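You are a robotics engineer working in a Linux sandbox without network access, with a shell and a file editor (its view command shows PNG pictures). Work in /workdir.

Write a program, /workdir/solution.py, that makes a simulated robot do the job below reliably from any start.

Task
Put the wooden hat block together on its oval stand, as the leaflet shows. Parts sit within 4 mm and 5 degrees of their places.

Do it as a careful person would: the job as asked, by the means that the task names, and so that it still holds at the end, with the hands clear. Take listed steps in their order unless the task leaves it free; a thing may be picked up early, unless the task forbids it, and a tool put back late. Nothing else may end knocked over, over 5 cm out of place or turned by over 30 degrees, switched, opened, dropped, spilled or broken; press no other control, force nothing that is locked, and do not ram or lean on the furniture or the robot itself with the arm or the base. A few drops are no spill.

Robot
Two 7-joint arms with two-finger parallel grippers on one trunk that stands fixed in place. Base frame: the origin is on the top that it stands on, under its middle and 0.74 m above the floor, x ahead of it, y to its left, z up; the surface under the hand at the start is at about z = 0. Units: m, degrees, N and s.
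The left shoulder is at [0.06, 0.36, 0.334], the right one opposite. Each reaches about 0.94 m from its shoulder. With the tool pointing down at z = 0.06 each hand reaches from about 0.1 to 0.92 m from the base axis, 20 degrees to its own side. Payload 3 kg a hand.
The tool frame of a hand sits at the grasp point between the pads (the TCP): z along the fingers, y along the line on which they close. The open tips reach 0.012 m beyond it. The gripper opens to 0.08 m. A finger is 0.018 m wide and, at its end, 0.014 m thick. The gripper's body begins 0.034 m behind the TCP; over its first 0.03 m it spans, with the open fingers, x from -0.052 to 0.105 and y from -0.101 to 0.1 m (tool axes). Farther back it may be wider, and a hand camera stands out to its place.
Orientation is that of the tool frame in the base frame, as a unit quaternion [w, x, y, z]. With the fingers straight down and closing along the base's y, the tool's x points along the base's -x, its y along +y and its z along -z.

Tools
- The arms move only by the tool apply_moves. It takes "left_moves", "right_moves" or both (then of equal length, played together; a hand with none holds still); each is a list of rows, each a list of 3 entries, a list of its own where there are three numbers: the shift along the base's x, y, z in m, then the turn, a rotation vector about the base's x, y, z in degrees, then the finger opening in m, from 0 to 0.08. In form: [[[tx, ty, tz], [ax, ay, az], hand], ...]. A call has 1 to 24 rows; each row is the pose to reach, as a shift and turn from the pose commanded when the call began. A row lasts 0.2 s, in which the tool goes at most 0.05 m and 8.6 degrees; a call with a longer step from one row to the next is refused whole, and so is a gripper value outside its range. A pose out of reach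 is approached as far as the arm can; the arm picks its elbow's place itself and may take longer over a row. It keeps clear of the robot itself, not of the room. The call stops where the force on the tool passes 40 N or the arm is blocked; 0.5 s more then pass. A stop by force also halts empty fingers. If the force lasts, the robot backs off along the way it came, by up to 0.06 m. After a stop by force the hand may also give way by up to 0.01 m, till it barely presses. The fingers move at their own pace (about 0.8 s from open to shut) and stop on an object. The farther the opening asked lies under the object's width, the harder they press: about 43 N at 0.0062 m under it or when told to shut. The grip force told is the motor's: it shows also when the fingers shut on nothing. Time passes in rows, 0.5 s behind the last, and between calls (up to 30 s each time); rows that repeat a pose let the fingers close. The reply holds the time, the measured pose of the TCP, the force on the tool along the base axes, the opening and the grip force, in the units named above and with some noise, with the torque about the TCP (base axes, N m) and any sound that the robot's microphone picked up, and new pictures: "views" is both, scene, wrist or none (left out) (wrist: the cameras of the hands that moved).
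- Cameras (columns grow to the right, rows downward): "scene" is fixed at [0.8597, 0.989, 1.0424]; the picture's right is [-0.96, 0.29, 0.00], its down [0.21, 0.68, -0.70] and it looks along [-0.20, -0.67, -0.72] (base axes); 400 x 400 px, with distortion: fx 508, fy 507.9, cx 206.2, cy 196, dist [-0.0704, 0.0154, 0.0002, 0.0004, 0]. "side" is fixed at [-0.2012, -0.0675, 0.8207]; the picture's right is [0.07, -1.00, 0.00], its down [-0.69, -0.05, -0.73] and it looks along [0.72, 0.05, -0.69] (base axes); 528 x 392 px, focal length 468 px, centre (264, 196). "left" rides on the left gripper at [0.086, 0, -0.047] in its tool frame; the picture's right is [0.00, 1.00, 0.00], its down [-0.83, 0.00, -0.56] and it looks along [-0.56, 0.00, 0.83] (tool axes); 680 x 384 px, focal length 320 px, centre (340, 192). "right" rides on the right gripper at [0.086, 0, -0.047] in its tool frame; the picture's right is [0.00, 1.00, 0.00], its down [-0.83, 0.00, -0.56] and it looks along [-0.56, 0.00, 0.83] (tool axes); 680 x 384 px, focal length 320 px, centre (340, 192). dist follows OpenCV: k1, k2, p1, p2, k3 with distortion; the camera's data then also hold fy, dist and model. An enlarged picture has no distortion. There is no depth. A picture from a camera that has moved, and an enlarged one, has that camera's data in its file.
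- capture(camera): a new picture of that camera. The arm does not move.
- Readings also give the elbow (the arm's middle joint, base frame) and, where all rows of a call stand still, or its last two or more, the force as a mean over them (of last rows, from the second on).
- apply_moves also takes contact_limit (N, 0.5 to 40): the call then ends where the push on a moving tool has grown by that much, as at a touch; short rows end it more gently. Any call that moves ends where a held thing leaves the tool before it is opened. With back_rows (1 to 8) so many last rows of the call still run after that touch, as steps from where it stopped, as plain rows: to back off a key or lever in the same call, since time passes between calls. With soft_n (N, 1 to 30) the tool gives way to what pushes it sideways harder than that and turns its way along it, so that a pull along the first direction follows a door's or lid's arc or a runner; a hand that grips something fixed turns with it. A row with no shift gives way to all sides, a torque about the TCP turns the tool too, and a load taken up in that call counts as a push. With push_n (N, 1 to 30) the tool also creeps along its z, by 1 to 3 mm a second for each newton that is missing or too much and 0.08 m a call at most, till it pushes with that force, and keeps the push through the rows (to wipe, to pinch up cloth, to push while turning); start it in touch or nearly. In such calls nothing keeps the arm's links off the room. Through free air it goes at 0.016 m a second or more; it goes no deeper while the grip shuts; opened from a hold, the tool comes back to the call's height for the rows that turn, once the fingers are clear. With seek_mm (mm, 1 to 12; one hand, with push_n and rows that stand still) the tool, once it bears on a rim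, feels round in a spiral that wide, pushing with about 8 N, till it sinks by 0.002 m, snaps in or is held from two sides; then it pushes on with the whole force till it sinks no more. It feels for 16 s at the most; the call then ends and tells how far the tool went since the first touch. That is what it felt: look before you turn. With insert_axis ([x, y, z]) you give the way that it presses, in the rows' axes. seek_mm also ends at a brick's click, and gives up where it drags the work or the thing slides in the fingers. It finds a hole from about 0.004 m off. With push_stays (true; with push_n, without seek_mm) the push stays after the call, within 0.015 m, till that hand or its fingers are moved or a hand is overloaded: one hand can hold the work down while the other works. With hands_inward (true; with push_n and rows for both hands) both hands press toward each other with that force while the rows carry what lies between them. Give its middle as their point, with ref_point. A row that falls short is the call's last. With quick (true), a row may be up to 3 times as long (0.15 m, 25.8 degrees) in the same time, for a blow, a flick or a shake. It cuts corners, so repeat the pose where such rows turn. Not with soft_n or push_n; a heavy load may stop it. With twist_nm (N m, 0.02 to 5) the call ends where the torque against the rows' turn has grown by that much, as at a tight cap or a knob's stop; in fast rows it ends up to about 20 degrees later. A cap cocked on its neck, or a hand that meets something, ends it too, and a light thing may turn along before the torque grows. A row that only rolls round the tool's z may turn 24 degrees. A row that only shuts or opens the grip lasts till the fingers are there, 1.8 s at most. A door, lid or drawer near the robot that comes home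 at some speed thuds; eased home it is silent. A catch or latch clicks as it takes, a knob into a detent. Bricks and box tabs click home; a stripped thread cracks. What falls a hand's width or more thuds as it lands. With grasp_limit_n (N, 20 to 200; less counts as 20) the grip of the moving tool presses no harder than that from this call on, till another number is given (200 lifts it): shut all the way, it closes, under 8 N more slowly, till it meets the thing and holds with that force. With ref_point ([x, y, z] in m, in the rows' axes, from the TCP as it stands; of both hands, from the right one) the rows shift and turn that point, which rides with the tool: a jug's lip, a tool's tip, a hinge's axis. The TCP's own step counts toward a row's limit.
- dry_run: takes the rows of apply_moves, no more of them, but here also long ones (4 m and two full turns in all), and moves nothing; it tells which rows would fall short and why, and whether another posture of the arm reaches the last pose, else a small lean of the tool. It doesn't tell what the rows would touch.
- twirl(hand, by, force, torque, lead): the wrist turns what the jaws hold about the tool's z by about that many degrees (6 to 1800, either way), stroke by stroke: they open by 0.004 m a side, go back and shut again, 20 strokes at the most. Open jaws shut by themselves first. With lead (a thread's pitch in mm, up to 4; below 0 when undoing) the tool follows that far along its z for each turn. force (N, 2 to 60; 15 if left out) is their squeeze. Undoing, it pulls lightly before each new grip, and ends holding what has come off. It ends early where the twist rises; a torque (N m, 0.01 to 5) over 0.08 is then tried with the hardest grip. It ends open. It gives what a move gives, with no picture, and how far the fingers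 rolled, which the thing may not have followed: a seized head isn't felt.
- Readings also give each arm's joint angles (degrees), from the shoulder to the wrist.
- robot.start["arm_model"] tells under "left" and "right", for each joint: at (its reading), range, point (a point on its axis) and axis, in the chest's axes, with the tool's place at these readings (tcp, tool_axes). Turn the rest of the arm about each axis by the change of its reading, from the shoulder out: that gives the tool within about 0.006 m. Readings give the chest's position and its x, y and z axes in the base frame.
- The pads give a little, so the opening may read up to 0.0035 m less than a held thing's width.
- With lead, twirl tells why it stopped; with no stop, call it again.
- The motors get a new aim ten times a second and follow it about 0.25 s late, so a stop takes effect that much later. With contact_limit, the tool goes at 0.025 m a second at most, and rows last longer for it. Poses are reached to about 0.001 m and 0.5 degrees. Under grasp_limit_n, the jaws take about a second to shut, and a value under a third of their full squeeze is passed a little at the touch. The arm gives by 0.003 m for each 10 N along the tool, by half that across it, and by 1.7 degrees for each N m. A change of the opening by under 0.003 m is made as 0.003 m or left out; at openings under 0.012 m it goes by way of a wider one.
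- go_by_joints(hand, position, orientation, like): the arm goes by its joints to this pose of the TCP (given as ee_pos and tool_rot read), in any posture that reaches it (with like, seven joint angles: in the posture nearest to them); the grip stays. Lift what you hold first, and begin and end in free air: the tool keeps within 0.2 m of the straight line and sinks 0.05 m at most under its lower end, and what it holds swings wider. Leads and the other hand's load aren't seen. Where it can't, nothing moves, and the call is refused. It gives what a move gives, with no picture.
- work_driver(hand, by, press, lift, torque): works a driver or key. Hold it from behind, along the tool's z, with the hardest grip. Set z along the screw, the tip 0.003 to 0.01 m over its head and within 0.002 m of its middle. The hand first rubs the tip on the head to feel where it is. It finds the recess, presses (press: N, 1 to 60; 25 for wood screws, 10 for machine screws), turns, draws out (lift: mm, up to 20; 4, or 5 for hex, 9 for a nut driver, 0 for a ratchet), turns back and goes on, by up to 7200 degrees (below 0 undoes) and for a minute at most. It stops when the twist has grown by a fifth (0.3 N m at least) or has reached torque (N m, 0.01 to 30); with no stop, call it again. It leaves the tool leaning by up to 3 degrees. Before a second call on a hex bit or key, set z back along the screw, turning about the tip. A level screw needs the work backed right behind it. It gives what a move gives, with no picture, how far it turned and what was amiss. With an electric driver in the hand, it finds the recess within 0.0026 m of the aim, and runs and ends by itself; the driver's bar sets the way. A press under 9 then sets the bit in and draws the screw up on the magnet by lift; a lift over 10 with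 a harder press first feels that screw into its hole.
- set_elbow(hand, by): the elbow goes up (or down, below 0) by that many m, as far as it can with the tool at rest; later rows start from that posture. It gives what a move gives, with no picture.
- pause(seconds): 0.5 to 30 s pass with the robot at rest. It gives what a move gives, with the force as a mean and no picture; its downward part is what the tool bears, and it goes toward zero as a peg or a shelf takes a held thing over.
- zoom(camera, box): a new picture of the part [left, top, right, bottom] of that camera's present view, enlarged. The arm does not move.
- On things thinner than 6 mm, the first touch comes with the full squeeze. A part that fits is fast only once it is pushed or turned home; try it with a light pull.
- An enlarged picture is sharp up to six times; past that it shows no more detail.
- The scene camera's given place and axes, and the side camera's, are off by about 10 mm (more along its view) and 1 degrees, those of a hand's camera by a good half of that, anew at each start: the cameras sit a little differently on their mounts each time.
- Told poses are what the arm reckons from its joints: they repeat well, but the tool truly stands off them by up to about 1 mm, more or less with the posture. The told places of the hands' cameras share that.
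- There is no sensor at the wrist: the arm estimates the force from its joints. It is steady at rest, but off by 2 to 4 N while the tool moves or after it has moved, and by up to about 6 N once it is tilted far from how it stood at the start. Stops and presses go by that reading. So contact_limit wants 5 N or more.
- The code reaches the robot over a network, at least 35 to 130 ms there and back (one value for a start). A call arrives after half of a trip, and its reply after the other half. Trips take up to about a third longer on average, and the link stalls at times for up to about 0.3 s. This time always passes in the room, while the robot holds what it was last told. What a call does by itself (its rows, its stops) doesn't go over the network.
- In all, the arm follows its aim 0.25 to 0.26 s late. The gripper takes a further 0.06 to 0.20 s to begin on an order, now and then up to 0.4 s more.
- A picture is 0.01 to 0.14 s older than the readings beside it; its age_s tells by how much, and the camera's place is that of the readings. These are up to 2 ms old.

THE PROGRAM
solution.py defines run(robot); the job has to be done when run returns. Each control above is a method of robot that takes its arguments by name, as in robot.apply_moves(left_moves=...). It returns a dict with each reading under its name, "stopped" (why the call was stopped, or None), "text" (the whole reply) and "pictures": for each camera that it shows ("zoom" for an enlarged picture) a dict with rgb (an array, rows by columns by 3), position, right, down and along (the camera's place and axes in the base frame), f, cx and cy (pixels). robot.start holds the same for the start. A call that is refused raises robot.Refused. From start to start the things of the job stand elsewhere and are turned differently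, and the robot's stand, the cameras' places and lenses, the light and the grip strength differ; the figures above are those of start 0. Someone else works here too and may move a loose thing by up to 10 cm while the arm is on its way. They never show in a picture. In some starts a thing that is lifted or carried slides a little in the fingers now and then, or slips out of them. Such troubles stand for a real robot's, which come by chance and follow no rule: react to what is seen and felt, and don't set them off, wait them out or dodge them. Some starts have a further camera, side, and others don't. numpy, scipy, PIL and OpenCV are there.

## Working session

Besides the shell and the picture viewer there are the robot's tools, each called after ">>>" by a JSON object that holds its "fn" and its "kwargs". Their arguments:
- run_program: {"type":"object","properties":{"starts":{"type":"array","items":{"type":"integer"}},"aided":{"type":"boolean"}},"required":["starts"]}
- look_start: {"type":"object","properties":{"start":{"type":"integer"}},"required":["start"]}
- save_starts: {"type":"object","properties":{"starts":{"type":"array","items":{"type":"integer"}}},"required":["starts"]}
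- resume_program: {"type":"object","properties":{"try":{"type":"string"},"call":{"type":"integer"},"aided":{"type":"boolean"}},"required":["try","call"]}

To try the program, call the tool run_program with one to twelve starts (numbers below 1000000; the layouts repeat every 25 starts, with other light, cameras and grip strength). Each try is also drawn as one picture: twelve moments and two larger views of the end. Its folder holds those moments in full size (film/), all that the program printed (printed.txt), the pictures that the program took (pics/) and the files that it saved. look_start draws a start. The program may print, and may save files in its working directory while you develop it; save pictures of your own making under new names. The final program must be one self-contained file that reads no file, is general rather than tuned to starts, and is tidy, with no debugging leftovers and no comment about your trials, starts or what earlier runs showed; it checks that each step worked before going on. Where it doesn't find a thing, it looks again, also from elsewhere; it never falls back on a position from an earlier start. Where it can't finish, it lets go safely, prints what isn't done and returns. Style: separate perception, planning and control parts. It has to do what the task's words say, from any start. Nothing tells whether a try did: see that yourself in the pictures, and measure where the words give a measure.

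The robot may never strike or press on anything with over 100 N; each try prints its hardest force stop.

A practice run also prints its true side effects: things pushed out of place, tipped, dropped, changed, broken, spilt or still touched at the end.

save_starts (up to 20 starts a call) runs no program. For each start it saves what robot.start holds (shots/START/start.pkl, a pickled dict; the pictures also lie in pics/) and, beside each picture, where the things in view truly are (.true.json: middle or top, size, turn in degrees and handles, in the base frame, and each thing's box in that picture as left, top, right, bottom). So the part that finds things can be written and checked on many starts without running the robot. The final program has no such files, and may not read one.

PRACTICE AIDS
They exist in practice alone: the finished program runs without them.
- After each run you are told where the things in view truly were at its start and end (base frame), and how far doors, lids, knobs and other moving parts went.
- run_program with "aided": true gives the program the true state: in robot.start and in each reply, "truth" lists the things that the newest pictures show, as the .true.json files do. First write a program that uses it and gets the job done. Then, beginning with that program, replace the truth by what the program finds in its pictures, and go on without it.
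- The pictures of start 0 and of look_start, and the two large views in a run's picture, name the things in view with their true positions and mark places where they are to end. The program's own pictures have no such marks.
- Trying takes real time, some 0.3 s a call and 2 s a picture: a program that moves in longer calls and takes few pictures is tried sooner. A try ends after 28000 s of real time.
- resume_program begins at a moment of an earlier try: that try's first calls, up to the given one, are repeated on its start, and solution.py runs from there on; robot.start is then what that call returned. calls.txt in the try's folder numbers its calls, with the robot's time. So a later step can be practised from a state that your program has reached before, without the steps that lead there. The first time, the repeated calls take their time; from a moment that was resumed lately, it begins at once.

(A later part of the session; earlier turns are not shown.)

```bash
cd /workdir/src; cat d_planning.py
```

```text
# ======================================================================================
# Planning: clearances, routes and viewpoints
# ======================================================================================

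TOOL_DOWN = turn(Y, 180)


class Room:
    """The table and all the solids that a moving arm has to keep clear of."""

    FAR = 0.04

    def __init__(self, things, solids=()):
        self.solids = [(solid, thing.pose) for thing in things for solid in thing.shape.solids]
        self.solids += [(solid, np.eye(4)) for solid in solids]

    def clearance(self, clouds, radii=0.0):
        """For each cloud of points or balls, the least distance to anything, FAR at most."""
        points = clouds.reshape(-1, 3)
        radii = np.broadcast_to(radii, clouds.shape[:2]).ravel()
        gaps = np.minimum(points[:, 2] - radii, self.FAR)
        reach = self.FAR + radii.max()
        for solid, T in self.solids:
            corners = apply(T, solid.corners)
            low, high = corners.min(0) - reach, corners.max(0) + reach
            near = np.flatnonzero(points[:, 2] < high[2])
            near = near[((points[near] > low) & (points[near] < high)).all(1)]
            gaps[near] = np.minimum(gaps[near], solid.distance(apply(inverse(T), points[near])) - radii[near])
        return gaps.reshape(len(clouds), -1).min(1)

    def clearance_at(self, poses, points):
        """The clearance of one rigid cloud at each of the poses."""
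        poses = np.reshape(poses, (-1, 4, 4))
        return self.clearance(points @ poses[:, :3, :3].transpose(0, 2, 1) + poses[:, None, :3, 3])

    def hides(self, eye, points):
        hidden = np.zeros(len(points), bool)
        for solid, T in self.solids:
            hidden |= solid.hides(apply(inverse(T), eye), apply(inverse(T), points), -0.001)
        return hidden


def viewpoint(eye, target, facing):
    """The tool pose whose camera looks from eye at target, with the picture's lower edge toward a heading."""
    along = unit(np.subtract(target, eye))
    right = unit(np.cross(turn(Z, facing)[:3, 0] + 0.5 * Z, along))
    return pose(eye, np.c_[right, np.cross(along, right), along]) @ inverse(CAMERA_ON_TOOL)


def mirrored(hand, point):
    return np.multiply(point, [1, 1 if hand == "left" else -1, 1])


def survey_poses(hand, again=False):
    """Views from high up that cover this hand's side of the table; again, from other places."""
    views = [((0.42, 0.46, 0.54), (0.62, 0.42, 0), 0), ((0.38, 0.12, 0.54), (0.58, 0.18, 0), 25),
             ((0.62, 0.16, 0.54), (0.26, 0.16, 0), -165), ((0.56, 0.62, 0.52), (0.48, 0.36, 0), -95)]
    if again:
        views = [((0.36, 0.50, 0.58), (0.44, 0.36, 0), -60), ((0.72, 0.34, 0.52), (0.40, 0.34, 0), -150),
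                 ((0.55, 0.02, 0.56), (0.55, 0.34, 0), 70), ((0.42, 0.25, 0.58), (0.70, 0.25, 0), 0)]
    side = mirrored(hand, Y)[1]
    return [viewpoint(mirrored(hand, eye), mirrored(hand, target), side * facing) for eye, target, facing in views]


def in_steps(poses, length=0.02, degrees=10.0):
    """The straight lines through the poses, cut into steps; without the first pose."""
    path = []
    for start, goal in zip(poses, poses[1:]):
        distance, angle = gap_between(start, goal)
        count = max(int(np.ceil(max(distance / length, angle / degrees))), 1)
        path += [between(start, goal, (i + 1) / count) for i in range(count)]
    return path


def in_legs(poses, most_steps=15):
    """The steps through the poses, in legs that are short and that end wherever a climb does."""
    steps, leg = in_steps(poses, 0.025, 6), [poses[0]]
    for T, onward in zip(steps, steps[1:] + [None]):
        leg.append(T)
        if onward is None or len(leg) > most_steps or T[2, 3] - leg[0][2, 3] > 0.04 and onward[2, 3] - T[2, 3] < 0.005:
            yield leg[1:]
            leg = [T]


class Router:
    """Finds postures and routes for the arms as they stand, among the things as they are believed to lie."""

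    ROUTE_GAP = 0.025
    DETOURS = [(x, y, z) for z in (0, 0.12) for x in (0, -0.12, 0.12) for y in (0, -0.15, 0.15) if x or y]
    COARSE_GRIPPER = thinned(Gripper.points(FULL_OPENING), 0.02)

    def __init__(self, body, scene):
        self.body, self.scene = body, scene
        self.homes = {hand: chain.postures(pose(mirrored(hand, (0.4, 0.52, 0.42))) @ TOOL_DOWN)[0][0]
                      for hand, chain in body.chains.items()}

    def room(self, hand, without=(), other_at_home=False):
        idle = other(hand)
        chain = self.body.chains[idle]
        clouds = chain.clouds(self.homes[idle], FULL_OPENING) if other_at_home else self.body.clouds(idle)
        links, gripper = clouds[:len(Chain.RADII)], np.vstack(clouds[len(Chain.RADII):])
        return Room([thing for thing in self.scene.found() if thing not in without],
                    [MAST] + [Solid(cloud) for cloud in links + [gripper]])

    def clearance(self, hand, q, room):
        """The clearance of the whole arm in each posture."""
        chain = self.body.chains[hand]
        return np.minimum(room.clearance(*chain.balls(q)), room.clearance_at(chain.forward(q)[2], self.COARSE_GRIPPER))

    def route(self, hand, goal):
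        """Postures that lead to the goal through free air, or None."""
        chain, start, room = self.body.chains[hand], self.body.joints(hand), self.room(hand)
        ends = chain.forward([start, goal])[2]
        routes = [[goal]]
        for rise in (0.08, 0.2):
            (above_start, above_goal), _ = chain.follow([start, goal], shifted(ends, rise * Z))
            routes += [[above_goal, goal], [above_start, goal], [above_start, above_goal, goal]]
        routes += [[self.homes[hand], goal], [above_start, self.homes[hand], above_goal, goal]]
        detours, reached = chain.follow(start, [shifted(ends[0], shift) for shift in self.DETOURS], rounds=20)
        routes += [[detour, *rest, goal] for rest in ([], [above_goal]) for detour in detours[reached]]
        needed = min(self.ROUTE_GAP, self.clearance(hand, np.array([start, goal]), room).min() - 0.002)
        lowest = min(*ends[:, 2, 3], 0.3) - 0.02
        for route in routes:
            legs = zip([start] + route, route)
            path = np.vstack([np.linspace(a, b, int(np.abs(b - a).max() / 4) + 2) for a, b in legs])
            if chain.forward(path)[2][:, 2, 3].min() > lowest and self.clearance(hand, path, room).min() > needed:
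                return route
        return None

    def watching(self, hand, points):
        """Postures, the best first, in which this hand's camera sees the points crosswise to the other one's."""
        chain, target = self.body.chains[hand], points.mean(0)
        eyes = np.array([target + distance * (turn(Z, bearing) @ turn(Y, -rise))[:3, 0]
                         for distance in (0.36, 0.46) for rise in (35, 48) for bearing in range(0, 360, 15)])
        q, reached = chain.postures([viewpoint(eye, target, heading(target - eye)) for eye in eyes])
        clouds, room = self.body.clouds(other(hand)), self.room(hand)
        sinking = Room([], [Solid(np.vstack([cloud + 0.07 * Z, cloud - 0.12 * Z])) for cloud in clouds])
        usable = reached & (chain.strain(q) < 0.7)
        usable &= np.minimum(self.clearance(hand, q, room), self.clearance(hand, q, sinking)) > 0.035
        screens = Room([self.scene.leaflet] if self.scene.leaflet.pose is not None else [], map(Solid, clouds))
        other_view = unit(self.body.tool(other(hand))[:3, 0] * [1, 1, 0])
        costs = [abs(unit((eye - target) * [1, 1, 0]) @ other_view) + 3 * screens.hides(eye, points).mean()
                 + 2 * np.linalg.norm(eye - target) + eye[2] for eye in eyes[usable]]
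        return q[usable][np.argsort(costs + 0.5 * chain.strain(q[usable]))]


class Load:
    """A part in the fingers, and the clear paths for the tool that carries it."""

    GAP = 0.018

    def __init__(self, hold, room):
        shape, to_part = hold.part.shape, inverse(hold.grasp)
        self.room, self.corners = room, apply(to_part, shape.corners)
        self.points = np.vstack([apply(to_part, shape.skin), thinned(Gripper.points(hold.planned.width), 0.015)])

    def bottom(self, tool):
        return apply(tool, self.corners)[:, 2].min()

    def at_height(self, tool, height):
        return shifted(tool, (height - self.bottom(tool)) * Z)

    def clearance(self, path):
        return self.room.clearance_at([path[0], *in_steps(path, 0.025, 12)], self.points).min()

    def level_paths(self, start, end):
        """Paths that rise at the start, each no higher than it must, turning either way round; with their costs."""
        first = max(self.bottom(start) + 0.02 * (self.bottom(start) < 0.06), self.bottom(end) + 0.012)
        for long_way in (False, True):
            for height in np.r_[first + np.arange(0, 0.12, 0.015), 0.24, 0.3]:
                up = self.at_height(start, height)
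                twist = twist_between(up, self.at_height(end, height))
                if long_way:
                    twist[3:] *= 1 - 2 * np.pi / max(np.linalg.norm(twist[3:]), 1e-3)
                if np.linalg.norm(twist[3:]) > 4.8:
                    break
                path = [nudged(up, share * twist) for share in (0, 1 / 3, 2 / 3, 1)]
                if self.clearance(path) > self.GAP:
                    yield 0.3 * long_way + 2 * (height - first), path
                    break


class Relief:
    """How high the things reach over each spot of the table, with a gap all round them."""

    CELL = 0.004
    SIZE = 800

    def __init__(self, points, gap):
        heights = np.zeros((self.SIZE, self.SIZE), np.float32)
        np.maximum.at(heights.ravel(), self._index(points + self.CELL * self.SIZE / 2), points[:, 2])
        disc = cv2.getStructuringElement(cv2.MORPH_ELLIPSE, (2 * round(gap / self.CELL) + 1,) * 2)
        self.heights = cv2.dilate(heights, disc) + gap

    def _index(self, points):
        return np.round(points[..., :2] / self.CELL).astype(int) @ [self.SIZE, 1]

    def lifts(self, places, cloud):
        """How far the cloud has to be raised to be clear at each of the places."""
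        cloud = cloud[np.argsort(cloud[:, 2])]
        offsets, lowest = np.unique(self._index(cloud), return_index=True)
        rows = self._index(places + self.CELL * self.SIZE / 2)
        return np.array([(self.heights.take(row[:, None] + offsets, mode="clip") - cloud[lowest, 2]).max(1)
                         for row in rows])


def cheapest_way(axes, costs, steps, start, goal):
    """The cells at which the cheapest way through a grid bends, if there is one, given a metre's cost in each."""
    cells = np.arange(costs.size).reshape(costs.shape)
    places, links = np.stack(np.meshgrid(*axes, indexing="ij"), -1), []
    for step in steps:
        here, there = (tuple(slice(max(sign * s, 0), n + min(sign * s, 0)) for s, n in zip(step, costs.shape))
                       for sign in (-1, 1))
        weights = (costs[here] + costs[there]) / 2 * (np.linalg.norm(places[there] - places[here], axis=-1) + 1e-6)
        links.append([column[weights < np.inf] for column in (weights, cells[here], cells[there])])
    weights, tails, heads = map(np.concatenate, zip(*links))
    graph = csr_matrix((weights, (tails, heads)), (costs.size, costs.size))
    totals, onward = dijkstra(graph, directed=False, indices=cells[goal], return_predecessors=True)
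    way = [cells[start]] if totals[cells[start]] < np.inf else []
    while way and way[-1] != cells[goal]:
        way.append(onward[way[-1]])
    bends = [cell for i, cell in enumerate(way) if not 0 < i < len(way) - 1 or way[i - 1] + way[i + 1] != 2 * cell]
    return [np.unravel_index(cell, costs.shape) for cell in bends]


class LowRoad:
    """The path on which a dropped load would do the least harm: low, round the things, and far from the table's edges.

    It is sought among the stages of the load's turn, its heights, and a grid of places.
    """

    SPACING = 0.015
    HEIGHTS = BOARD_TOP + np.r_[np.arange(0.02, 0.16, 0.015), 0.19, 0.24]
    STEPS = [*np.eye(4, dtype=int), (0, 0, 1, 1), (0, 0, 1, -1)]

    def __init__(self, planner, hold, load, level):
        """Takes the way to turn from a level path between the same ends."""
        self.load, self.start, self.end = load, hold.part.pose @ hold.grasp, level[-1]
        twist = 3 * twist_between(level[0], level[1]) * [0, 0, 0, 1, 1, 1]
        cuts = np.linspace(0, 1, int(np.linalg.norm(twist) / 0.8) + 2)
        shares = [[0], *np.linspace(cuts[:-1], cuts[1:], 7, axis=1), [1]]
        stages = [[load.at_height(nudged(pose(rotation=self.start[:3, :3]), share * twist), 0) for share in sector]
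                  for sector in shares]
        self.tools = [stage[len(stage) // 2] for stage in stages]
        self.clouds = [np.vstack([apply(T, load.points) for T in stage]) for stage in stages]
        self.axes = [np.array([np.mean(sector) for sector in shares]) * np.linalg.norm(twist) / 4, self.HEIGHTS]
        for first, last in zip(self.start[:2, 3], self.end[:2, 3]):
            low, high = np.round((np.sort([0, last - first]) + [-0.25, 0.25]) / self.SPACING)
            self.axes.append(first + self.SPACING * np.arange(low, high))
        self.places = np.stack(np.meshgrid(*self.axes[2:], [0], indexing="ij"), -1)[:, :, 0]
        self.things = np.vstack([apply(thing.pose, thing.shape.skin) for thing in planner.scene.found()
                                 if thing is not hold.part])
        self.harm = self._harm(planner.scene.table)
        self.efforts = np.array([[self._effort(planner, hold.hand, shifted(tool, height * Z))
                                  for height in self.HEIGHTS[::4]] for tool in self.tools])

    def _lifts(self, gap):
        relief = Relief(self.things, gap)
        return np.array([relief.lifts(self.places, cloud) for cloud in self.clouds])[:, None]

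    def _harm(self, table):
        """What is at stake in each cell: the part may topple, roll off the table, fall on another, or graze one."""
        heights, lifts = self.HEIGHTS[:, None, None], self._lifts(Load.GAP)
        inside = np.maximum(-table.distance(self.places.reshape(-1, 3)), 0).reshape(self.places.shape[:2])
        rolls_off = np.exp(-0.5 * (inside / (0.015 + 0.55 * heights)) ** 2)
        return 0.01 + 0.2 * heights + 0.5 * rolls_off + 0.1 * (lifts > 0.1) + 0.3 * (lifts > heights)

    def _effort(self, planner, hand, tool):
        """What it costs the arm to bring the tool to each place, judged at a few of them."""
        few = self.places[1::3, 1::3]
        costs = planner.reach_costs(hand, [shifted(tool, place) for place in few.reshape(-1, 3)], self.load.room)
        return cv2.resize(np.minimum(0.03 * costs, 1).reshape(few.shape[:2]), self.places.shape[1::-1])

    def _cell(self, stage, tool, height):
        level = min(np.searchsorted(self.HEIGHTS, height), len(self.HEIGHTS) - 1)
        return (stage, level, *(np.abs(axis - at).argmin() for axis, at in zip(self.axes[2:], tool[:2, 3])))

    def paths(self, goal_height):
        """The best path that may pass close to things and to the arm's limits, and then those that keep farther off."""
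        ends = self._cell(0, self.start, self.load.bottom(self.start) - 0.004), self._cell(-1, self.end, goal_height)
        for gap, cells in ((0.008, 1), (0.014, 5), (0.014, 9)):
            efforts = maximum_filter(self.efforts, (1, 1, cells, cells))[:, np.arange(len(self.HEIGHTS)) // 4]
            blocked = self._lifts(gap) > self.HEIGHTS[:, None, None]
            for stage, level, i, j in ends:
                blocked[stage, level:, i, j] = False
            costs = np.where(blocked, np.inf, self.harm + efforts)
            path = [shifted(self.tools[stage], self.places[i, j] + self.HEIGHTS[level] * Z)
                    for stage, level, i, j in cheapest_way(self.axes, costs, self.STEPS, *ends)]
            if path and self.load.clearance(path) > min(0.005, self.load.clearance(path[:1]) - 0.001):
                yield path


@dataclass
class Transfer:
    hand: str
    part: Estimate
    grasp: Grasp
    goal: Goal
    posture: np.ndarray = None


class Planner:
    """Chooses which part goes where, in which hand and by which grasp."""

    BACK_OFF = np.array([pose(-distance * Z) for distance in (0, 0.008, 0.02, 0.04, 0.06)])
    HOVER_HEIGHT = 0.21
    LEAST_REACH = 0.32
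    OWN_BASE = 0.133
    LEAST_GAP = 0.0012
    ARM_GAP = 0.008
    MOST_STRAIN = 0.88
    PUSHING_ROOM = 0.3

    def __init__(self, router, assembly):
        self.router, self.assembly, self.scene, self.chains = router, assembly, router.scene, router.body.chains
        self.grudges = Counter()

    def approach(self, tool):
        """The tool high over a grasp, with its wrist well off the shoulders, and then in line with it."""
        ready = tool @ self.BACK_OFF[-1]
        hover = shifted(ready, max(self.HOVER_HEIGHT - ready[2, 3], 0.02) * Z)
        for chain in self.chains.values():
            away = (apply(hover, -0.2 * Z) - chain.shoulder) * [1, 1, 0]
            hover = shifted(hover, max(self.LEAST_REACH - np.linalg.norm(away), 0) * unit(away))
        return hover, ready

    def crowding(self, room, tool, grasp, way=()):
        """From zero for a gripper with room on its way to or from a grasp, to infinite where it would hit."""
        gaps = room.clearance_at(tool @ self.BACK_OFF, grasp.points)
        path = in_steps([*way, tool, *self.approach(tool)[::-1]], 0.03)
        if gaps.min() < self.LEAST_GAP or room.clearance_at(path, grasp.points).min() < self.LEAST_GAP:
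            return np.inf
        return 4 * np.mean(np.clip(1 - gaps / 0.012, 0, 1) ** 2)

    def is_free(self, goal, part, without=()):
        others = [thing for thing in self.assembly.movable() if thing not in (part, *without)]
        poses = shifted(self.assembly.way(goal), 0.004 * Z)
        return Room(others).clearance_at(poses, part.shape.skin).min() > 0.003

    def board_points(self, margin):
        grid = itertools.product(*(np.linspace(-h, h, int(2 * h / 0.035) + 1) for h in BOARD.high[:2] - margin))
        return apply(self.scene.board.pose, [(x, y, BOARD_TOP) for x, y in grid])

    def spots(self, part, allowed=None, as_it_lies=False, enough_space=0.145):
        """The nearest places on the board with space round them, where the part could stay for a while."""
        if self.scene.board.pose is None:
            return []
        room = np.vstack([apply(thing.pose, thing.shape.skin) for thing in self.scene.found()
                          if thing not in (part, self.scene.board)])
        rest = turn(Z, heading(part.pose[:3, 0]))
        if as_it_lies:
            middle, corners = apply(part.pose, part.shape.middle), apply(part.pose, part.shape.corners)
            rest = shifted(part.pose, -np.r_[middle[:2], corners[:, 2].min()])
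        margin = np.linalg.norm(apply(rest, part.shape.corners)[:, :2], axis=1).max() + 0.008
        points = self.board_points(margin)
        space = np.minimum(cKDTree(room[:, :2]).query(points[:, :2])[0], enough_space + margin)
        merits, chosen = space - 0.1 * np.linalg.norm(points - part.pose[:3, 3], axis=1), []
        if allowed:
            merits[~allowed(points)] = -1
        while len(chosen) < 6 and merits.max() > -1:
            chosen.append(points[merits.argmax()])
            merits[np.linalg.norm(points - chosen[-1], axis=1) < 0.07] = -1
        poses = [pose(point) @ turn(Z, yaw) @ rest for point in chosen for yaw in sorted(range(-180, 180, 30), key=abs)]
        return [Goal(part.shape, T, on_stand=False) for T in poses if self._stands_clear(part, T, room)]

    @staticmethod
    def _stands_clear(part, T, room):
        middle = apply(T, part.shape.middle)
        near = room[np.linalg.norm((room - middle)[:, :2], axis=1) < 0.2] * [1, 1, 0] + middle * Z
        return not len(near) or part.shape.distance(apply(inverse(T), near)).min() > 0.025

    def carry(self, hand, q, start, hold, goal, room, most_strain=MOST_STRAIN):
        """The best path that takes a part from the tool's start to above the goal, and its cost."""
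        way = self.assembly.way(goal) @ hold.grasp
        least, best = np.inf, None
        for cost, path in Load(hold, room).level_paths(start, way[0]):
            strain = self.strain_along(self.chains[hand], q, [start] + path + list(way), room)
            if strain < most_strain and cost + strain ** 2 < least:
                least, best = cost + strain ** 2, path
                if strain < 0.4:
                    break
        return least, best

    @staticmethod
    def strain_along(chain, q, poses, room):
        """The worst strain of an arm that follows the poses; infinite where it can't, or would hit something."""
        postures = []
        for T in in_steps(poses, 0.06, 20):
            (q,), (reached,) = chain.follow(q, T, rounds=4)
            if not reached:
                return np.inf
            postures.append(q)
        is_clear = room.clearance(*chain.balls(postures)).min() > Planner.ARM_GAP
        return chain.strain(np.array(postures)).max() if is_clear else np.inf

    def reach_costs(self, hand, tools, room):
        """How hard each of the tool's poses is for the arm; infinite where it can't get there clear of the room."""
        chain = self.chains[hand]
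        q, reached = chain.postures(tools)
        strain, is_clear = chain.strain(q), room.clearance(*chain.balls(q)) > self.ARM_GAP
        is_clear &= np.linalg.norm(np.reshape(tools, (-1, 4, 4))[:, :2, 3] - chain.shoulder[:2], axis=1) > self.OWN_BASE
        return np.where(reached & is_clear & (strain < self.MOST_STRAIN), 2 * strain ** 2, np.inf)

    def picks(self, shape, T, room):
        """The hands and grasps that can take a part of that shape at T, each with its cost."""
        grasps = [grasp for grasp in GRASPS[shape] if (T @ grasp.pose)[2, 2] < -0.5]
        costs = {grasp: grasp.cost + self.crowding(room, T @ grasp.pose, grasp) for grasp in grasps}
        grasps = [grasp for grasp in grasps if costs[grasp] < np.inf]
        for hand in HANDS if grasps else []:
            reach_costs = self.reach_costs(hand, [T @ grasp.pose for grasp in grasps], room)
            yield from ((costs[grasp] + cost, hand, grasp) for grasp, cost in zip(grasps, reach_costs) if cost < np.inf)

    def _options(self, part, goals, without):
        """Transfers of the part whose two ends can be reached, each with the least that it will cost."""
        room = Room([thing for thing in self.scene.found() if thing not in (part, *without)])
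        goals = [goal for goal in goals if self.is_free(goal, part, without)]
        for pick_cost, hand, grasp in self.picks(part.shape, part.pose, room) if goals else []:
            ends = [self.assembly.way(goal)[-1] @ grasp.pose for goal in goals]
            for goal, end, place_cost in zip(goals, ends, self.reach_costs(hand, ends, room)):
                distance, angle = gap_between(part.pose @ grasp.pose, end)
                cost = pick_cost + place_cost + distance + angle / 400 + self.grudges[hand, grasp] + self.grudges[part]
                if cost < np.inf:
                    yield cost, Transfer(hand, part, grasp, goal)

    def _checked_cost(self, transfer, room, limit):
        """What a transfer costs beyond its two ends' reach; infinite if it can't be done for less than the limit."""
        hand, part, grasp = transfer.hand, transfer.part, transfer.grasp
        way, pick = self.assembly.way(transfer.goal) @ grasp.pose, part.pose @ grasp.pose
        cost = self.crowding(room, way[-1], grasp, way[:-1])
        if cost >= limit:
            return np.inf
        chain, (hover, ready) = self.chains[hand], self.approach(pick)
        transfer.posture = chain.postures(hover)[0][0]
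        strain = self.strain_along(chain, transfer.posture, [hover, ready, pick], room)
        if strain > self.MOST_STRAIN or cost + strain ** 2 >= limit:
            return np.inf
        q, hold = chain.follow(transfer.posture, pick)[0][0], Hold(hand, part, grasp.pose, grasp)
        return cost + strain ** 2 + self.carry(hand, q, pick, hold, transfer.goal, room)[0]

    def best_transfer(self, parts, goals_of, without=()):
        options = sorted((option for part in parts for option in self._options(part, goals_of(part), without)),
                         key=lambda option: option[0])
        rooms = {(hand, part): self.router.room(hand, (part, *without), other_at_home=True)
                 for hand in HANDS for part in parts}
        least, best = np.inf, None
        for cost, transfer in options[:200]:
            if cost + 0.3 >= least:
                break
            cost += self._checked_cost(transfer, rooms[transfer.hand, transfer.part], least - cost)
            if cost < least:
                least, best = cost, transfer
        return best

    def seats(self, part):
        return self.assembly.free_seats(part.shape)

    def next_transfer(self):
        """A due part into its seat, or else to where it can be held better; but first whatever blocks that."""
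        due = [part for part in self.assembly.due() if part.pose is not None]
        others = [part for part in self.assembly.movable() if part not in due]
        for goals in (self.seats, self.spots, lambda part: self.spots(part, as_it_lies=True)):
            if transfer := self.best_transfer(due, goals):
                return transfer
            if others and self.best_transfer(due, goals, others):
                blockers = others
                for part in others:
                    fewer = [blocker for blocker in blockers if blocker is not part]
                    blockers = fewer if fewer and self.best_transfer(due, goals, fewer) else blockers
                if transfer := self.best_transfer(blockers, self.spots):
                    return transfer
        return None

    def next_clearing(self):
        """The loose part that is nearest to a due one goes well away from it, to make room for pushing that."""
        due = [part for part in self.assembly.due() if part.pose is not None]
        distance = cKDTree([apply(part.pose, part.shape.middle) for part in due]).query
        gaps = {part: distance(part.pose[:3, 3])[0] for part in self.assembly.movable() if part not in due}

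        def far_spots(part):
            return self.spots(part, lambda points: distance(points)[0] > self.PUSHING_ROOM + 0.02)

        near = sorted((part for part in gaps if gaps[part] < self.PUSHING_ROOM), key=gaps.get)
        return next(filter(None, (self.best_transfer([part], far_spots) for part in near)), None)

    def delivery(self, hold, goals):
        """The first of the goals that the part can be taken to as it is held, and a path there that keeps it low."""
        hand, body = hold.hand, self.router.body
        chain, q, start = self.chains[hand], body.joints(hand), body.tool(hand)
        room, held = self.router.room(hand, (hold.part,)), Grasp(hold.grasp, hold.planned.width - 0.005, 0.0)
        for goal in goals:
            way = self.assembly.way(goal) @ hold.grasp
            if self.is_free(goal, hold.part) and self.has_room(room, way, held):
                if level := self.carry(hand, q, start, hold, goal, room, np.inf)[1]:
                    load = Load(hold, room)
                    lows = LowRoad(self, hold, load, level).paths(load.bottom(way[0]) + 0.005)
                    easy = (path for path in lows
                            if self.strain_along(chain, q, [start, *path, *way], room) < self.MOST_STRAIN)
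                    return goal, next(easy, level)
        return None, None

    @staticmethod
    def has_room(room, way, grasp):
        return room.clearance_at(in_steps(way), grasp.points).min() > -0.002
```

```bash
cd /workdir/src; sed -n 158,386p c_search.py; sed -n 1,190p c_perception.py
```

```text
@dataclass
class Effort:
    """One round of the search: the heights that things may rest on, and how widely their edges are sought."""
    floors: list
    thorough: bool
    reaches: tuple


class Scene:
    """Where the things are believed to be, how the cameras sit on the hands, and how sure all that is."""

    ANYHOW = spread(0.01, 8)
    FLAT = spread(0.01, 0.03, rise=0.0003, spin=8)
    RELEASED = spread(0.003, 3)
    SEATED = spread(0.001, 0.03, rise=0.0003, spin=1)
    SLIDING = spread(0.0003, 0, rise=0, spin=0.15)
    ROCKING = spread(0.0004, 0.3)
    VIEW_ERROR = spread(0.0004, 0.06)
    FLOORS = np.array([0.0, BOARD_TOP, BOARD_TOP + STAND_TOP])
    # Dark things, whose edges often don't show.
    FAINT = (BOARD, STAND, BRIM)
    CONVINCING = 0.68
    LIKELY = 0.42
    COARSE = (24, 24, 17, 12, 8, 5, 3)
    FINE = (8, 5, 3, 2)
    # How far a held part may have swung and sunk between the pads.
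    SLIDES = [*itertools.product((0, -12, 12, -25, 25), (0.002, 0.012)), (0, 0.024), (0, 0.036)]
    EFFORTS = (Effort([0.005], False, COARSE), Effort([0.005], True, COARSE),
               Effort([0.005], True, (48, 48, 34) + COARSE), Effort([0.026, 0.045], True, (34,) + COARSE))

    def __init__(self):
        self.mounts = {hand: Estimate(pose=np.eye(4)) for hand in HANDS}
        self.board, self.leaflet, self.stand = Estimate(BOARD), Estimate(LEAFLET), Estimate(STAND)
        self.parts = [Estimate(shape) for shape in LEAFLET_ORDER]
        self.things = [self.board, self.leaflet, self.stand] + self.parts
        self.slots = {e: 6 * i + np.arange(6) for i, e in enumerate(list(self.mounts.values()) + self.things)}
        self.doubt = block_diag(*[spread(0.006, 0.7)] * len(self.slots))
        self.last_seen, self.table = {}, None

    def found(self):
        return [thing for thing in self.things if thing.pose is not None]

    def missing(self):
        return [thing for thing in self.things if thing.pose is None]

    def assume(self, thing, T, doubt, flat=False):
        """Forgets what was known of a thing's pose, and takes it to be T."""
        thing.pose, thing.flat = T, flat
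        self.doubt[self.slots[thing]] = self.doubt[:, self.slots[thing]] = 0
        self.loosen(thing, doubt)

    def adopt(self, thing, guess):
        self.assume(thing, guess.pose, self.FLAT if guess.flat else self.ANYHOW, guess.flat)

    def loosen(self, thing, doubt):
        self.doubt[np.ix_(self.slots[thing], self.slots[thing])] += doubt

    def lose(self, thing):
        thing.pose, self.last_seen[thing] = None, thing.pose

    def was_on_side(self, side):
        """Whether a missing thing was last seen, or might have got to, on that side of the robot."""
        return any(thing not in self.last_seen or self.last_seen[thing][:3, 3] @ side > -0.1
                   for thing in self.missing())

    @staticmethod
    def in_hand(T, grasp, freedom=1):
        """The doubt about a held part's pose: it can slide and swing between the pads, and do little else."""
        axes = (T @ grasp)[:3, :3]
        rates = block_diag(axes, axes)
        rates[:3, 3:] = np.cross(axes.T, -T[:3, :3] @ grasp[:3, 3]).T
        loose = freedom * np.r_[0.0025, 0.0005, 0.0025, np.radians([0.8, 3, 0.8])]
        return rates @ np.diag(loose ** 2) @ rates.T

    def correct(self, views, reaches, learn=True):
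        """Fits the mounts and all found things to the views."""
        things = self.found()
        estimates = list(self.mounts.values()) + things
        where = np.concatenate([self.slots[e] for e in estimates])
        information = np.linalg.inv(block_diag(self.doubt[np.ix_(where, where)], *[self.VIEW_ERROR] * len(views)))
        known = adjust(estimates + [view.error for view in views], information, views, things, things, reaches)
        if learn:
            self.doubt[np.ix_(where, where)] = np.linalg.inv(known)[:len(where), :len(where)]

    # Keeping track

    def track(self, views, hold=None, only_held=False):
        """Follows the things in new views. One that isn't where it was is fitted anew, or else goes missing."""
        for thing in self.found():
            self.loosen(thing, self.SLIDING if thing.flat else self.ROCKING)
        self.correct(views, (5, 3, 1.5), learn=False)
        for thing in [hold.part] if only_held else self.found():
            count, share = support(views, thing, self.found())
            if hold and hold.part is thing:
                if share < (0.5 if thing.shape in self.FAINT and len(views) == 1 else 0.85):
                    self._refit_held(views, hold, share)
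            elif count > (100 if thing.shape in self.FAINT else 40) and (share < 0.7 or not thing.flat):
                self._refit(views, thing, share)
        self.correct(views, (2, 1.2))

    def _refit(self, views, thing, share):
        last, thing.pose = thing.pose, None
        guesses = [guess for reaches in (self.COARSE, self.FINE)
                   for guess in self._guesses(views, thing.shape, last, reaches)]
        best = max(guesses, key=lambda guess: self._merit(views, guess))
        merit = self._merit(views, best)
        settles = best.flat and not thing.flat and gap_between(last, best.pose)[0] < 0.004
        thing.pose = last
        if merit > max(0.62, share + (-0.05 if settles else 0.12)):
            self.adopt(thing, best)
        elif share < (0.25 if thing.shape in self.FAINT else 0.36):
            self.lose(thing)

    def _refit_held(self, views, hold, share):
        part, last, tool = hold.part, hold.part.pose, hold.part.pose @ hold.grasp
        starts = [last] + [shifted(spun(tool @ inverse(hold.planned.pose), tool[:3, 3], swing, tool[:3, 1]), -sunk * Z)
                           for swing, sunk in self.SLIDES]
        part.pose = None
        guesses = [self._fitted(views, Estimate(part.shape, T), self.in_hand(T, hold.grasp, freedom), reaches)
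                   for T in starts for freedom, reaches in ((5, self.COARSE), (2, self.FINE))]
        best = max(guesses, key=lambda guess: self._merit(views, guess))
        better = self._merit(views, best) > max(0.55, share + 0.04)
        part.pose = last
        if better:
            self.assume(part, best.pose, self.in_hand(best.pose, hold.grasp))

    # Searching

    def search(self, views, hints=()):
        """Finds the missing things: the board first, since it shows how the cameras sit. Hints are tried first."""
        self._search_near(views, self.FINE, hints)
        if self.board.pose is None:
            guesses = self._candidates(Volume(views), [PATTERNS[BOARD]], self.EFFORTS[0])
            if not guesses:
                return
            self.adopt(self.board, max(guesses, key=lambda guess: self._merit(views, guess)))
            self.correct(views, self.COARSE, learn=False)
        volume = Volume(views) if self.missing() else None
        self.table = self.table or volume.table()
        for effort in self.EFFORTS:
            for shapes in ((STAND, BRIM), (LEAFLET,), (LONG,), (KEY, SHORT)):
                patterns = [PATTERNS[shape] for shape in shapes if shape in [thing.shape for thing in self.missing()]]
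                needed = self.CONVINCING - 0.08 * (LEAFLET in shapes)
                self._accept_best(views, self._candidates(volume, patterns, effort), needed)
        self._search_near(views, self.COARSE)
        self.correct(views, (5, 2))

    def _search_near(self, views, reaches, hints=()):
        """Seeks the missing things by their edges alone, round where they were last seen and round the hints."""
        hints = [Estimate(thing.shape, T) for thing, T in self.last_seen.items() if thing.pose is None] + list(hints)
        guesses = [guess for hint in hints for guess in self._guesses(views, hint.shape, hint.pose, reaches)]
        self._accept_best(views, guesses, self.CONVINCING)

    def search_block(self, views, load):
        """Seeks the stand as one thing with the parts that hide it, given their poses on it; tells if it was found."""
        members = {self.stand: np.eye(4), **load}
        block = Group([(thing.shape, T) for thing, T in members.items()])
        beliefs = {thing: thing.pose for thing in members if thing.pose is not None}
        for thing in beliefs:
            self.lose(thing)
        guesses = self._guesses(views, block, self.last_seen[self.stand], self.COARSE)
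        if max(self._merit(views, guess) for guess in guesses) < self.CONVINCING:
            pattern = Pattern(block, "wood", twins=range(0, 360, 30))
            guesses += self._candidates(Volume(views), [pattern], self.EFFORTS[0])
        best = max(guesses, key=lambda guess: self._merit(views, guess))
        if self._merit(views, best) < self.LIKELY:
            for thing, T in beliefs.items():
                thing.pose = T
            return False
        for thing, T in members.items():
            self.assume(thing, best.pose @ T, self.SEATED, flat=True)
        return True

    def _candidates(self, volume, patterns, effort):
        known = [thing for thing in self.found() if thing is not self.board]
        guesses = []
        for pattern in patterns:
            floors = [0.0] if pattern.shape in (BOARD, LEAFLET) else effort.floors
            for T in pattern.proposals(volume, volume.evidence(pattern.colour, known), floors, effort.thorough):
                guesses += self._guesses(volume.views, pattern.shape, T, effort.reaches)
        return guesses

    def _fitted(self, views, guess, doubt, reaches):
        adjust([guess], np.linalg.inv(doubt), views, [guess], self.found(), reaches)
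        return guess

    def _guesses(self, views, shape, T, reaches):
        """The shape, drawn from T to the pictures' edges; if about upright or lying, also level on a floor near it."""
        def flat_on(floor, start):
            return Estimate(shape, pose([*start[:2, 3], floor]) @ turn(Z, heading(start[:3, 0])), flat=True)

        if shape in (BOARD, LEAFLET):
            return [self._fitted(views, flat_on(0.0, T), self.FLAT, reaches)]
        free = self._fitted(views, Estimate(shape, T), self.ANYHOW, reaches)
        tilt, offsets = angle_between(free.pose[:3, 2], Z), np.abs(free.pose[2, 3] - self.FLOORS)
        if abs(tilt - 90) < 8:
            return [free, self._fitted(views, Estimate(shape, self._levelled(shape, free.pose)), self.FLAT, self.FINE)]
        flats = [self._fitted(views, flat_on(floor, free.pose), self.FLAT, self.FINE)
                 for floor in self.FLOORS[offsets < 0.007] if tilt < 8]
        return flats if tilt < 2 and offsets.min() < 0.0028 else [free] + flats

    def _levelled(self, shape, T):
        """The pose nearest to T in which the shape rests on a floor with one of its axes upright."""
        up = max([*T[:3, :3].T, *-T[:3, :3].T], key=lambda axis: axis[2])
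        T = spun(T, apply(T, shape.middle), angle_between(up, Z), np.cross(up, Z))
        return shifted(T, min(self.FLOORS - apply(T, shape.corners)[:, 2].min(), key=abs) * Z)

    def _merit(self, views, guess):
        """The share of a guess's edges that the pictures show; nothing where it runs into another thing."""
        points = apply(guess.pose, np.vstack([guess.shape.skin, guess.shape.core]))
        depths = [thing.shape.distance(apply(inverse(thing.pose), points)).min() for thing in self.found()]
        if min(depths + [points[:, 2].min()]) < -0.005:
            return 0.0
        count, share = support(views, guess, self.found())
        return (share + 0.04 * guess.flat) * count / (count + 10)

    def _accept_best(self, views, guesses, needed):
        """Accepts guesses one by one, the best first, each judged among the things accepted before."""
        while True:
            wanted = {thing.shape: thing for thing in self.missing()}
            merits = {guess: self._merit(views, guess) for guess in guesses if guess.shape in wanted}
            if max(merits.values(), default=0) < needed:
                return
            best = max(merits, key=merits.get)
            guesses = [guess for guess, merit in merits.items() if merit > 0.4 and guess is not best]
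            self.adopt(wanted[best.shape], best)
            self.correct(views, (12, 8, 5), learn=False)


# ======================================================================================
# Perception: the models' edges are fitted to the pictures, along with the cameras' mounts
# ======================================================================================

def spread(shift, tilt, rise=None, spin=None):
    """The covariance of a pose that is unsure by so many metres and degrees."""
    return np.diag(np.r_[shift, shift, shift if rise is None else rise,
                         np.radians([tilt, tilt, tilt if spin is None else spin])] ** 2)


@dataclass(eq=False)
class Estimate:
    """A pose that pictures can correct: of a thing, or the error of a camera. None while it is unknown."""
    shape: Shape = None
    pose: np.ndarray = None
    flat: bool = False


class View:
    """A picture of a hand camera, with the robot's own image marked."""

    def __init__(self, picture, mount, robot_clouds):
        self.f, self.centre = picture["f"], np.array([picture["cx"], picture["cy"]]) - 0.5
        axes = Rotation.from_matrix(np.c_[picture["right"], picture["down"], picture["along"]])
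        self.told = pose(picture["position"], axes.as_matrix())
        self.mount, self.error = mount, Estimate(pose=np.eye(4))
        self.rgb = cv2.GaussianBlur(np.float32(picture["rgb"]) / 255, (0, 0), 0.7)
        self.levels = {0.5: cv2.cvtColor(self.rgb, cv2.COLOR_RGB2Lab) * np.float32([1, 1.3, 1.3])}
        self.size = np.array(self.rgb.shape[1::-1])
        self.clear = np.zeros(self.rgb.shape[:2], np.float32)
        self.clear[3:-3, 3:-3] = 1
        for cloud in robot_clouds:
            local = apply(inverse(self.pose), cloud)
            local = local[local[:, 2] > 0.04]
            if len(local) > 2:
                outline = cv2.convexHull(np.int32(self.pixels(local)))
                cv2.fillConvexPoly(self.clear, outline, 0)
                cv2.polylines(self.clear, [outline], True, 0, int(min(0.008 * self.f / local[:, 2].mean(), 200)) + 1)

    @property
    def pose(self):
        return self.told @ self.mount.pose @ self.error.pose

    def blurred(self, pace):
        """The picture in Lab colours, smooth enough to be sampled every so many pixels."""
        if pace not in self.levels:
            self.levels[pace] = cv2.GaussianBlur(self.levels[0.5], (0, 0), 1.4 * np.sqrt(pace ** 2 - 0.25))
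        return self.levels[pace]

    def pixels(self, local):
        return local[..., :2] / np.maximum(local[..., 2:], 1e-3) * self.f + self.centre

    def project(self, points):
        return self.pixels(apply(inverse(self.pose), points))

    @staticmethod
    def sample(image, pixels, how=cv2.INTER_LINEAR):
        grid = np.float32(pixels).reshape(len(pixels), -1, 2)
        return cv2.remap(image, grid, None, how).reshape(pixels.shape[:-1] + image.shape[2:])

    def shows(self, pixels):
        return self.sample(self.clear, pixels, cv2.INTER_NEAREST) > 0


@dataclass
class Sighting:
    """Points on a thing's edges, and where the nearest edges of one picture lie."""
    view: View
    thing: Estimate
    points: np.ndarray
    across: np.ndarray
    found: np.ndarray
    weights: np.ndarray
    reach: float
    slack: np.ndarray

    def misses(self):
        return ((self.view.project(apply(self.thing.pose, self.points)) - self.found) * self.across).sum(1)

    def rates(self):
        """How the misses change as the thing, the camera's mount or this one view is nudged."""
        camera, world = self.view.pose, apply(self.thing.pose, self.points)
        local = apply(inverse(camera), world)
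        rate = np.c_[self.across, -(self.across * local[:, :2]).sum(1) / local[:, 2]] * self.view.f / local[:, 2:]
        by_camera = -np.c_[rate, np.cross(local, rate)]
        rate = rate @ camera[:3, :3].T
        return {self.thing: np.c_[rate, np.cross(world - self.thing.pose[:3, 3], rate)],
                self.view.mount: by_camera, self.view.error: by_camera}

    def hits(self):
        return self.weights * np.exp(-0.5 * (self.misses() / self.slack) ** 2)


def edge_points(view, thing, others):
    """Points along the outline and the creases that the view should show, with the edges' directions."""
    shape, eye = thing.shape, view.pose[:3, 3]
    facing = (shape.normals * unit(apply(inverse(thing.pose), eye) - shape.ends.mean(1))[:, None]).sum(2)
    local = apply(inverse(view.pose) @ thing.pose, shape.ends)
    drawn = (facing.prod(1) < 0) | (shape.sharp & (facing.min(1) > 0.12))
    drawn &= local[..., 2].min(1) > 0.025
    ends, runs = shape.ends[drawn], np.diff(view.pixels(local[drawn]), axis=1)[:, 0]
    lengths = np.linalg.norm(runs, axis=1)
    stations = np.arange(2, lengths.sum(), 4 + view.f / 500)
    if not len(stations):
        return np.empty((0, 3)), np.empty((0, 2))
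    edge = np.searchsorted(np.cumsum(lengths), stations)
    back = ((np.cumsum(lengths)[edge] - stations) / lengths[edge])[:, None]
    points = ends[edge, 0] * back + ends[edge, 1] * (1 - back)
    world = apply(thing.pose, points)
    seen = np.flatnonzero(view.shows(view.project(world)))
    for blocker in {thing, *others}:
        into = inverse(blocker.pose)
        seen = seen[~blocker.shape.hides(apply(into, eye), apply(into, world[seen]), -0.0006)]
    return points[seen], unit(runs[edge[seen]])


def sight(view, thing, others, reach):
    """Looks for the thing's edges within about so many millimetres of where they should be."""
    points, along = edge_points(view, thing, others)
    if len(points) < 3:
        return None
    local = apply(inverse(view.pose) @ thing.pose, points)
    pixels, across, per_mm = view.pixels(local), along[:, ::-1] * [1, -1], 0.001 * view.f / local[:, 2]
    reach = np.clip(reach * np.median(per_mm), 2.5, 45)
    pace = 2 ** (max(round(2 * np.log2(reach / 7)), -2) / 2)
    offsets = np.arange(-reach - 3 * pace, reach + 3.1 * pace, pace)
    line = pixels[:, None] + offsets[:, None] * across[:, None]
    image = view.blurred(pace)
    profile = sum(view.sample(image, line + k * along[:, None], cv2.INTER_CUBIC) for k in (-2, -1, 0, 1, 2)) / 5
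    change = profile[:, 2:] - profile[:, :-2]
    slope = np.linalg.norm(change, axis=2) * view.shows(line[:, 1:-1])
    before, at, after, offsets = slope[:, :-2], slope[:, 1:-1], slope[:, 2:], offsets[2:-2]
    merit = np.minimum(at, 24 * pace) * (at >= before) * (at > after) * (before * after > 0)
    merit = merit * np.exp(-0.5 * (offsets / (0.7 * reach)) ** 2)
    if thing.shape is BOARD:
        # The felt is darker inward; the table's edge, which may run right beside it, is darker outward.
        merit *= change[:, 1:-1, 0] < 0
    best = np.arange(len(points)), merit.argmax(1)
    vertex = 0.5 * (before[best] - after[best]) / np.minimum(before[best] - 2 * at[best] + after[best], -1e-6)
    found = pixels + (offsets[best[1]] + pace * np.clip(vertex, -0.5, 0.5))[:, None] * across
    weights = np.clip((at[best] - 1.2) / 4, 0, 1) * (merit[best] > 0)
    return Sighting(view, thing, points, across, found, weights, reach, np.hypot(1, 0.55 * per_mm))


def sight_all(views, things, others, reach):
    return [s for view in views for thing in things if (s := sight(view, thing, others, reach))]


def adjust(estimates, information, views, things, others, reaches):
    """Moves the estimates till the things' edges lie on those of the pictures; returns what is then known."""
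    priors = [estimate.pose for estimate in estimates]
    slots = {estimate: 6 * i + np.arange(6) for i, estimate in enumerate(estimates)}
    for reach in reaches:
        sightings = sight_all(views, things, others, reach)
        for _ in range(2):
            known = information.copy()
            pull = information @ np.concatenate([twist_between(p, e.pose) for p, e in zip(priors, estimates)])
            for s in sightings:
                misses, rates = s.misses(), {e: rate for e, rate in s.rates().items() if e in slots}
                where, J = np.concatenate([slots[e] for e in rates]), np.hstack(list(rates.values()))
                blur = np.maximum(s.reach / 2.5, 0.9 * s.slack)
                weights = s.weights / (1 + (misses / blur) ** 2) ** 2 / np.maximum(blur, 1.2 * s.slack) ** 2
                known[np.ix_(where, where)] += J.T @ (J * weights[:, None])
                pull[where] += J.T @ (weights * misses)
            for estimate, twist in zip(estimates, np.linalg.solve(known, -pull).reshape(-1, 6)):
                estimate.pose = nudged(estimate.pose, twist)
    return known


def support(views, thing, others):
    """How many points of the thing's edges the views should show, and the share that they do.

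    A joint with a part of the same wood hardly shows, and doesn't count. One with the other wood would show without
    the thing as well, so its remaining edges have to bear it out.
    """
    sightings = sight_all(views, [thing], others, 2)
    if not sightings:
        return 0, 0.0
    hits = np.concatenate([s.hits() for s in sightings])
    points = apply(thing.pose, np.vstack([s.points for s in sightings]))
    own, counted = np.ones((2, len(hits)), bool)
    for part in others:
        if part is not thing and part.shape in LEAFLET_ORDER:
            apart = part.shape.distance(apply(inverse(part.pose), points)) > 0.004
            own &= apart
            counted &= apart | ((part.shape is BRIM) != (thing.shape is BRIM))
    count = counted.sum()
    return count, min(hits[counted].sum() / max(count, 1), (hits[own].sum() + 3) / (own.sum() + 3) + 0.1)
```

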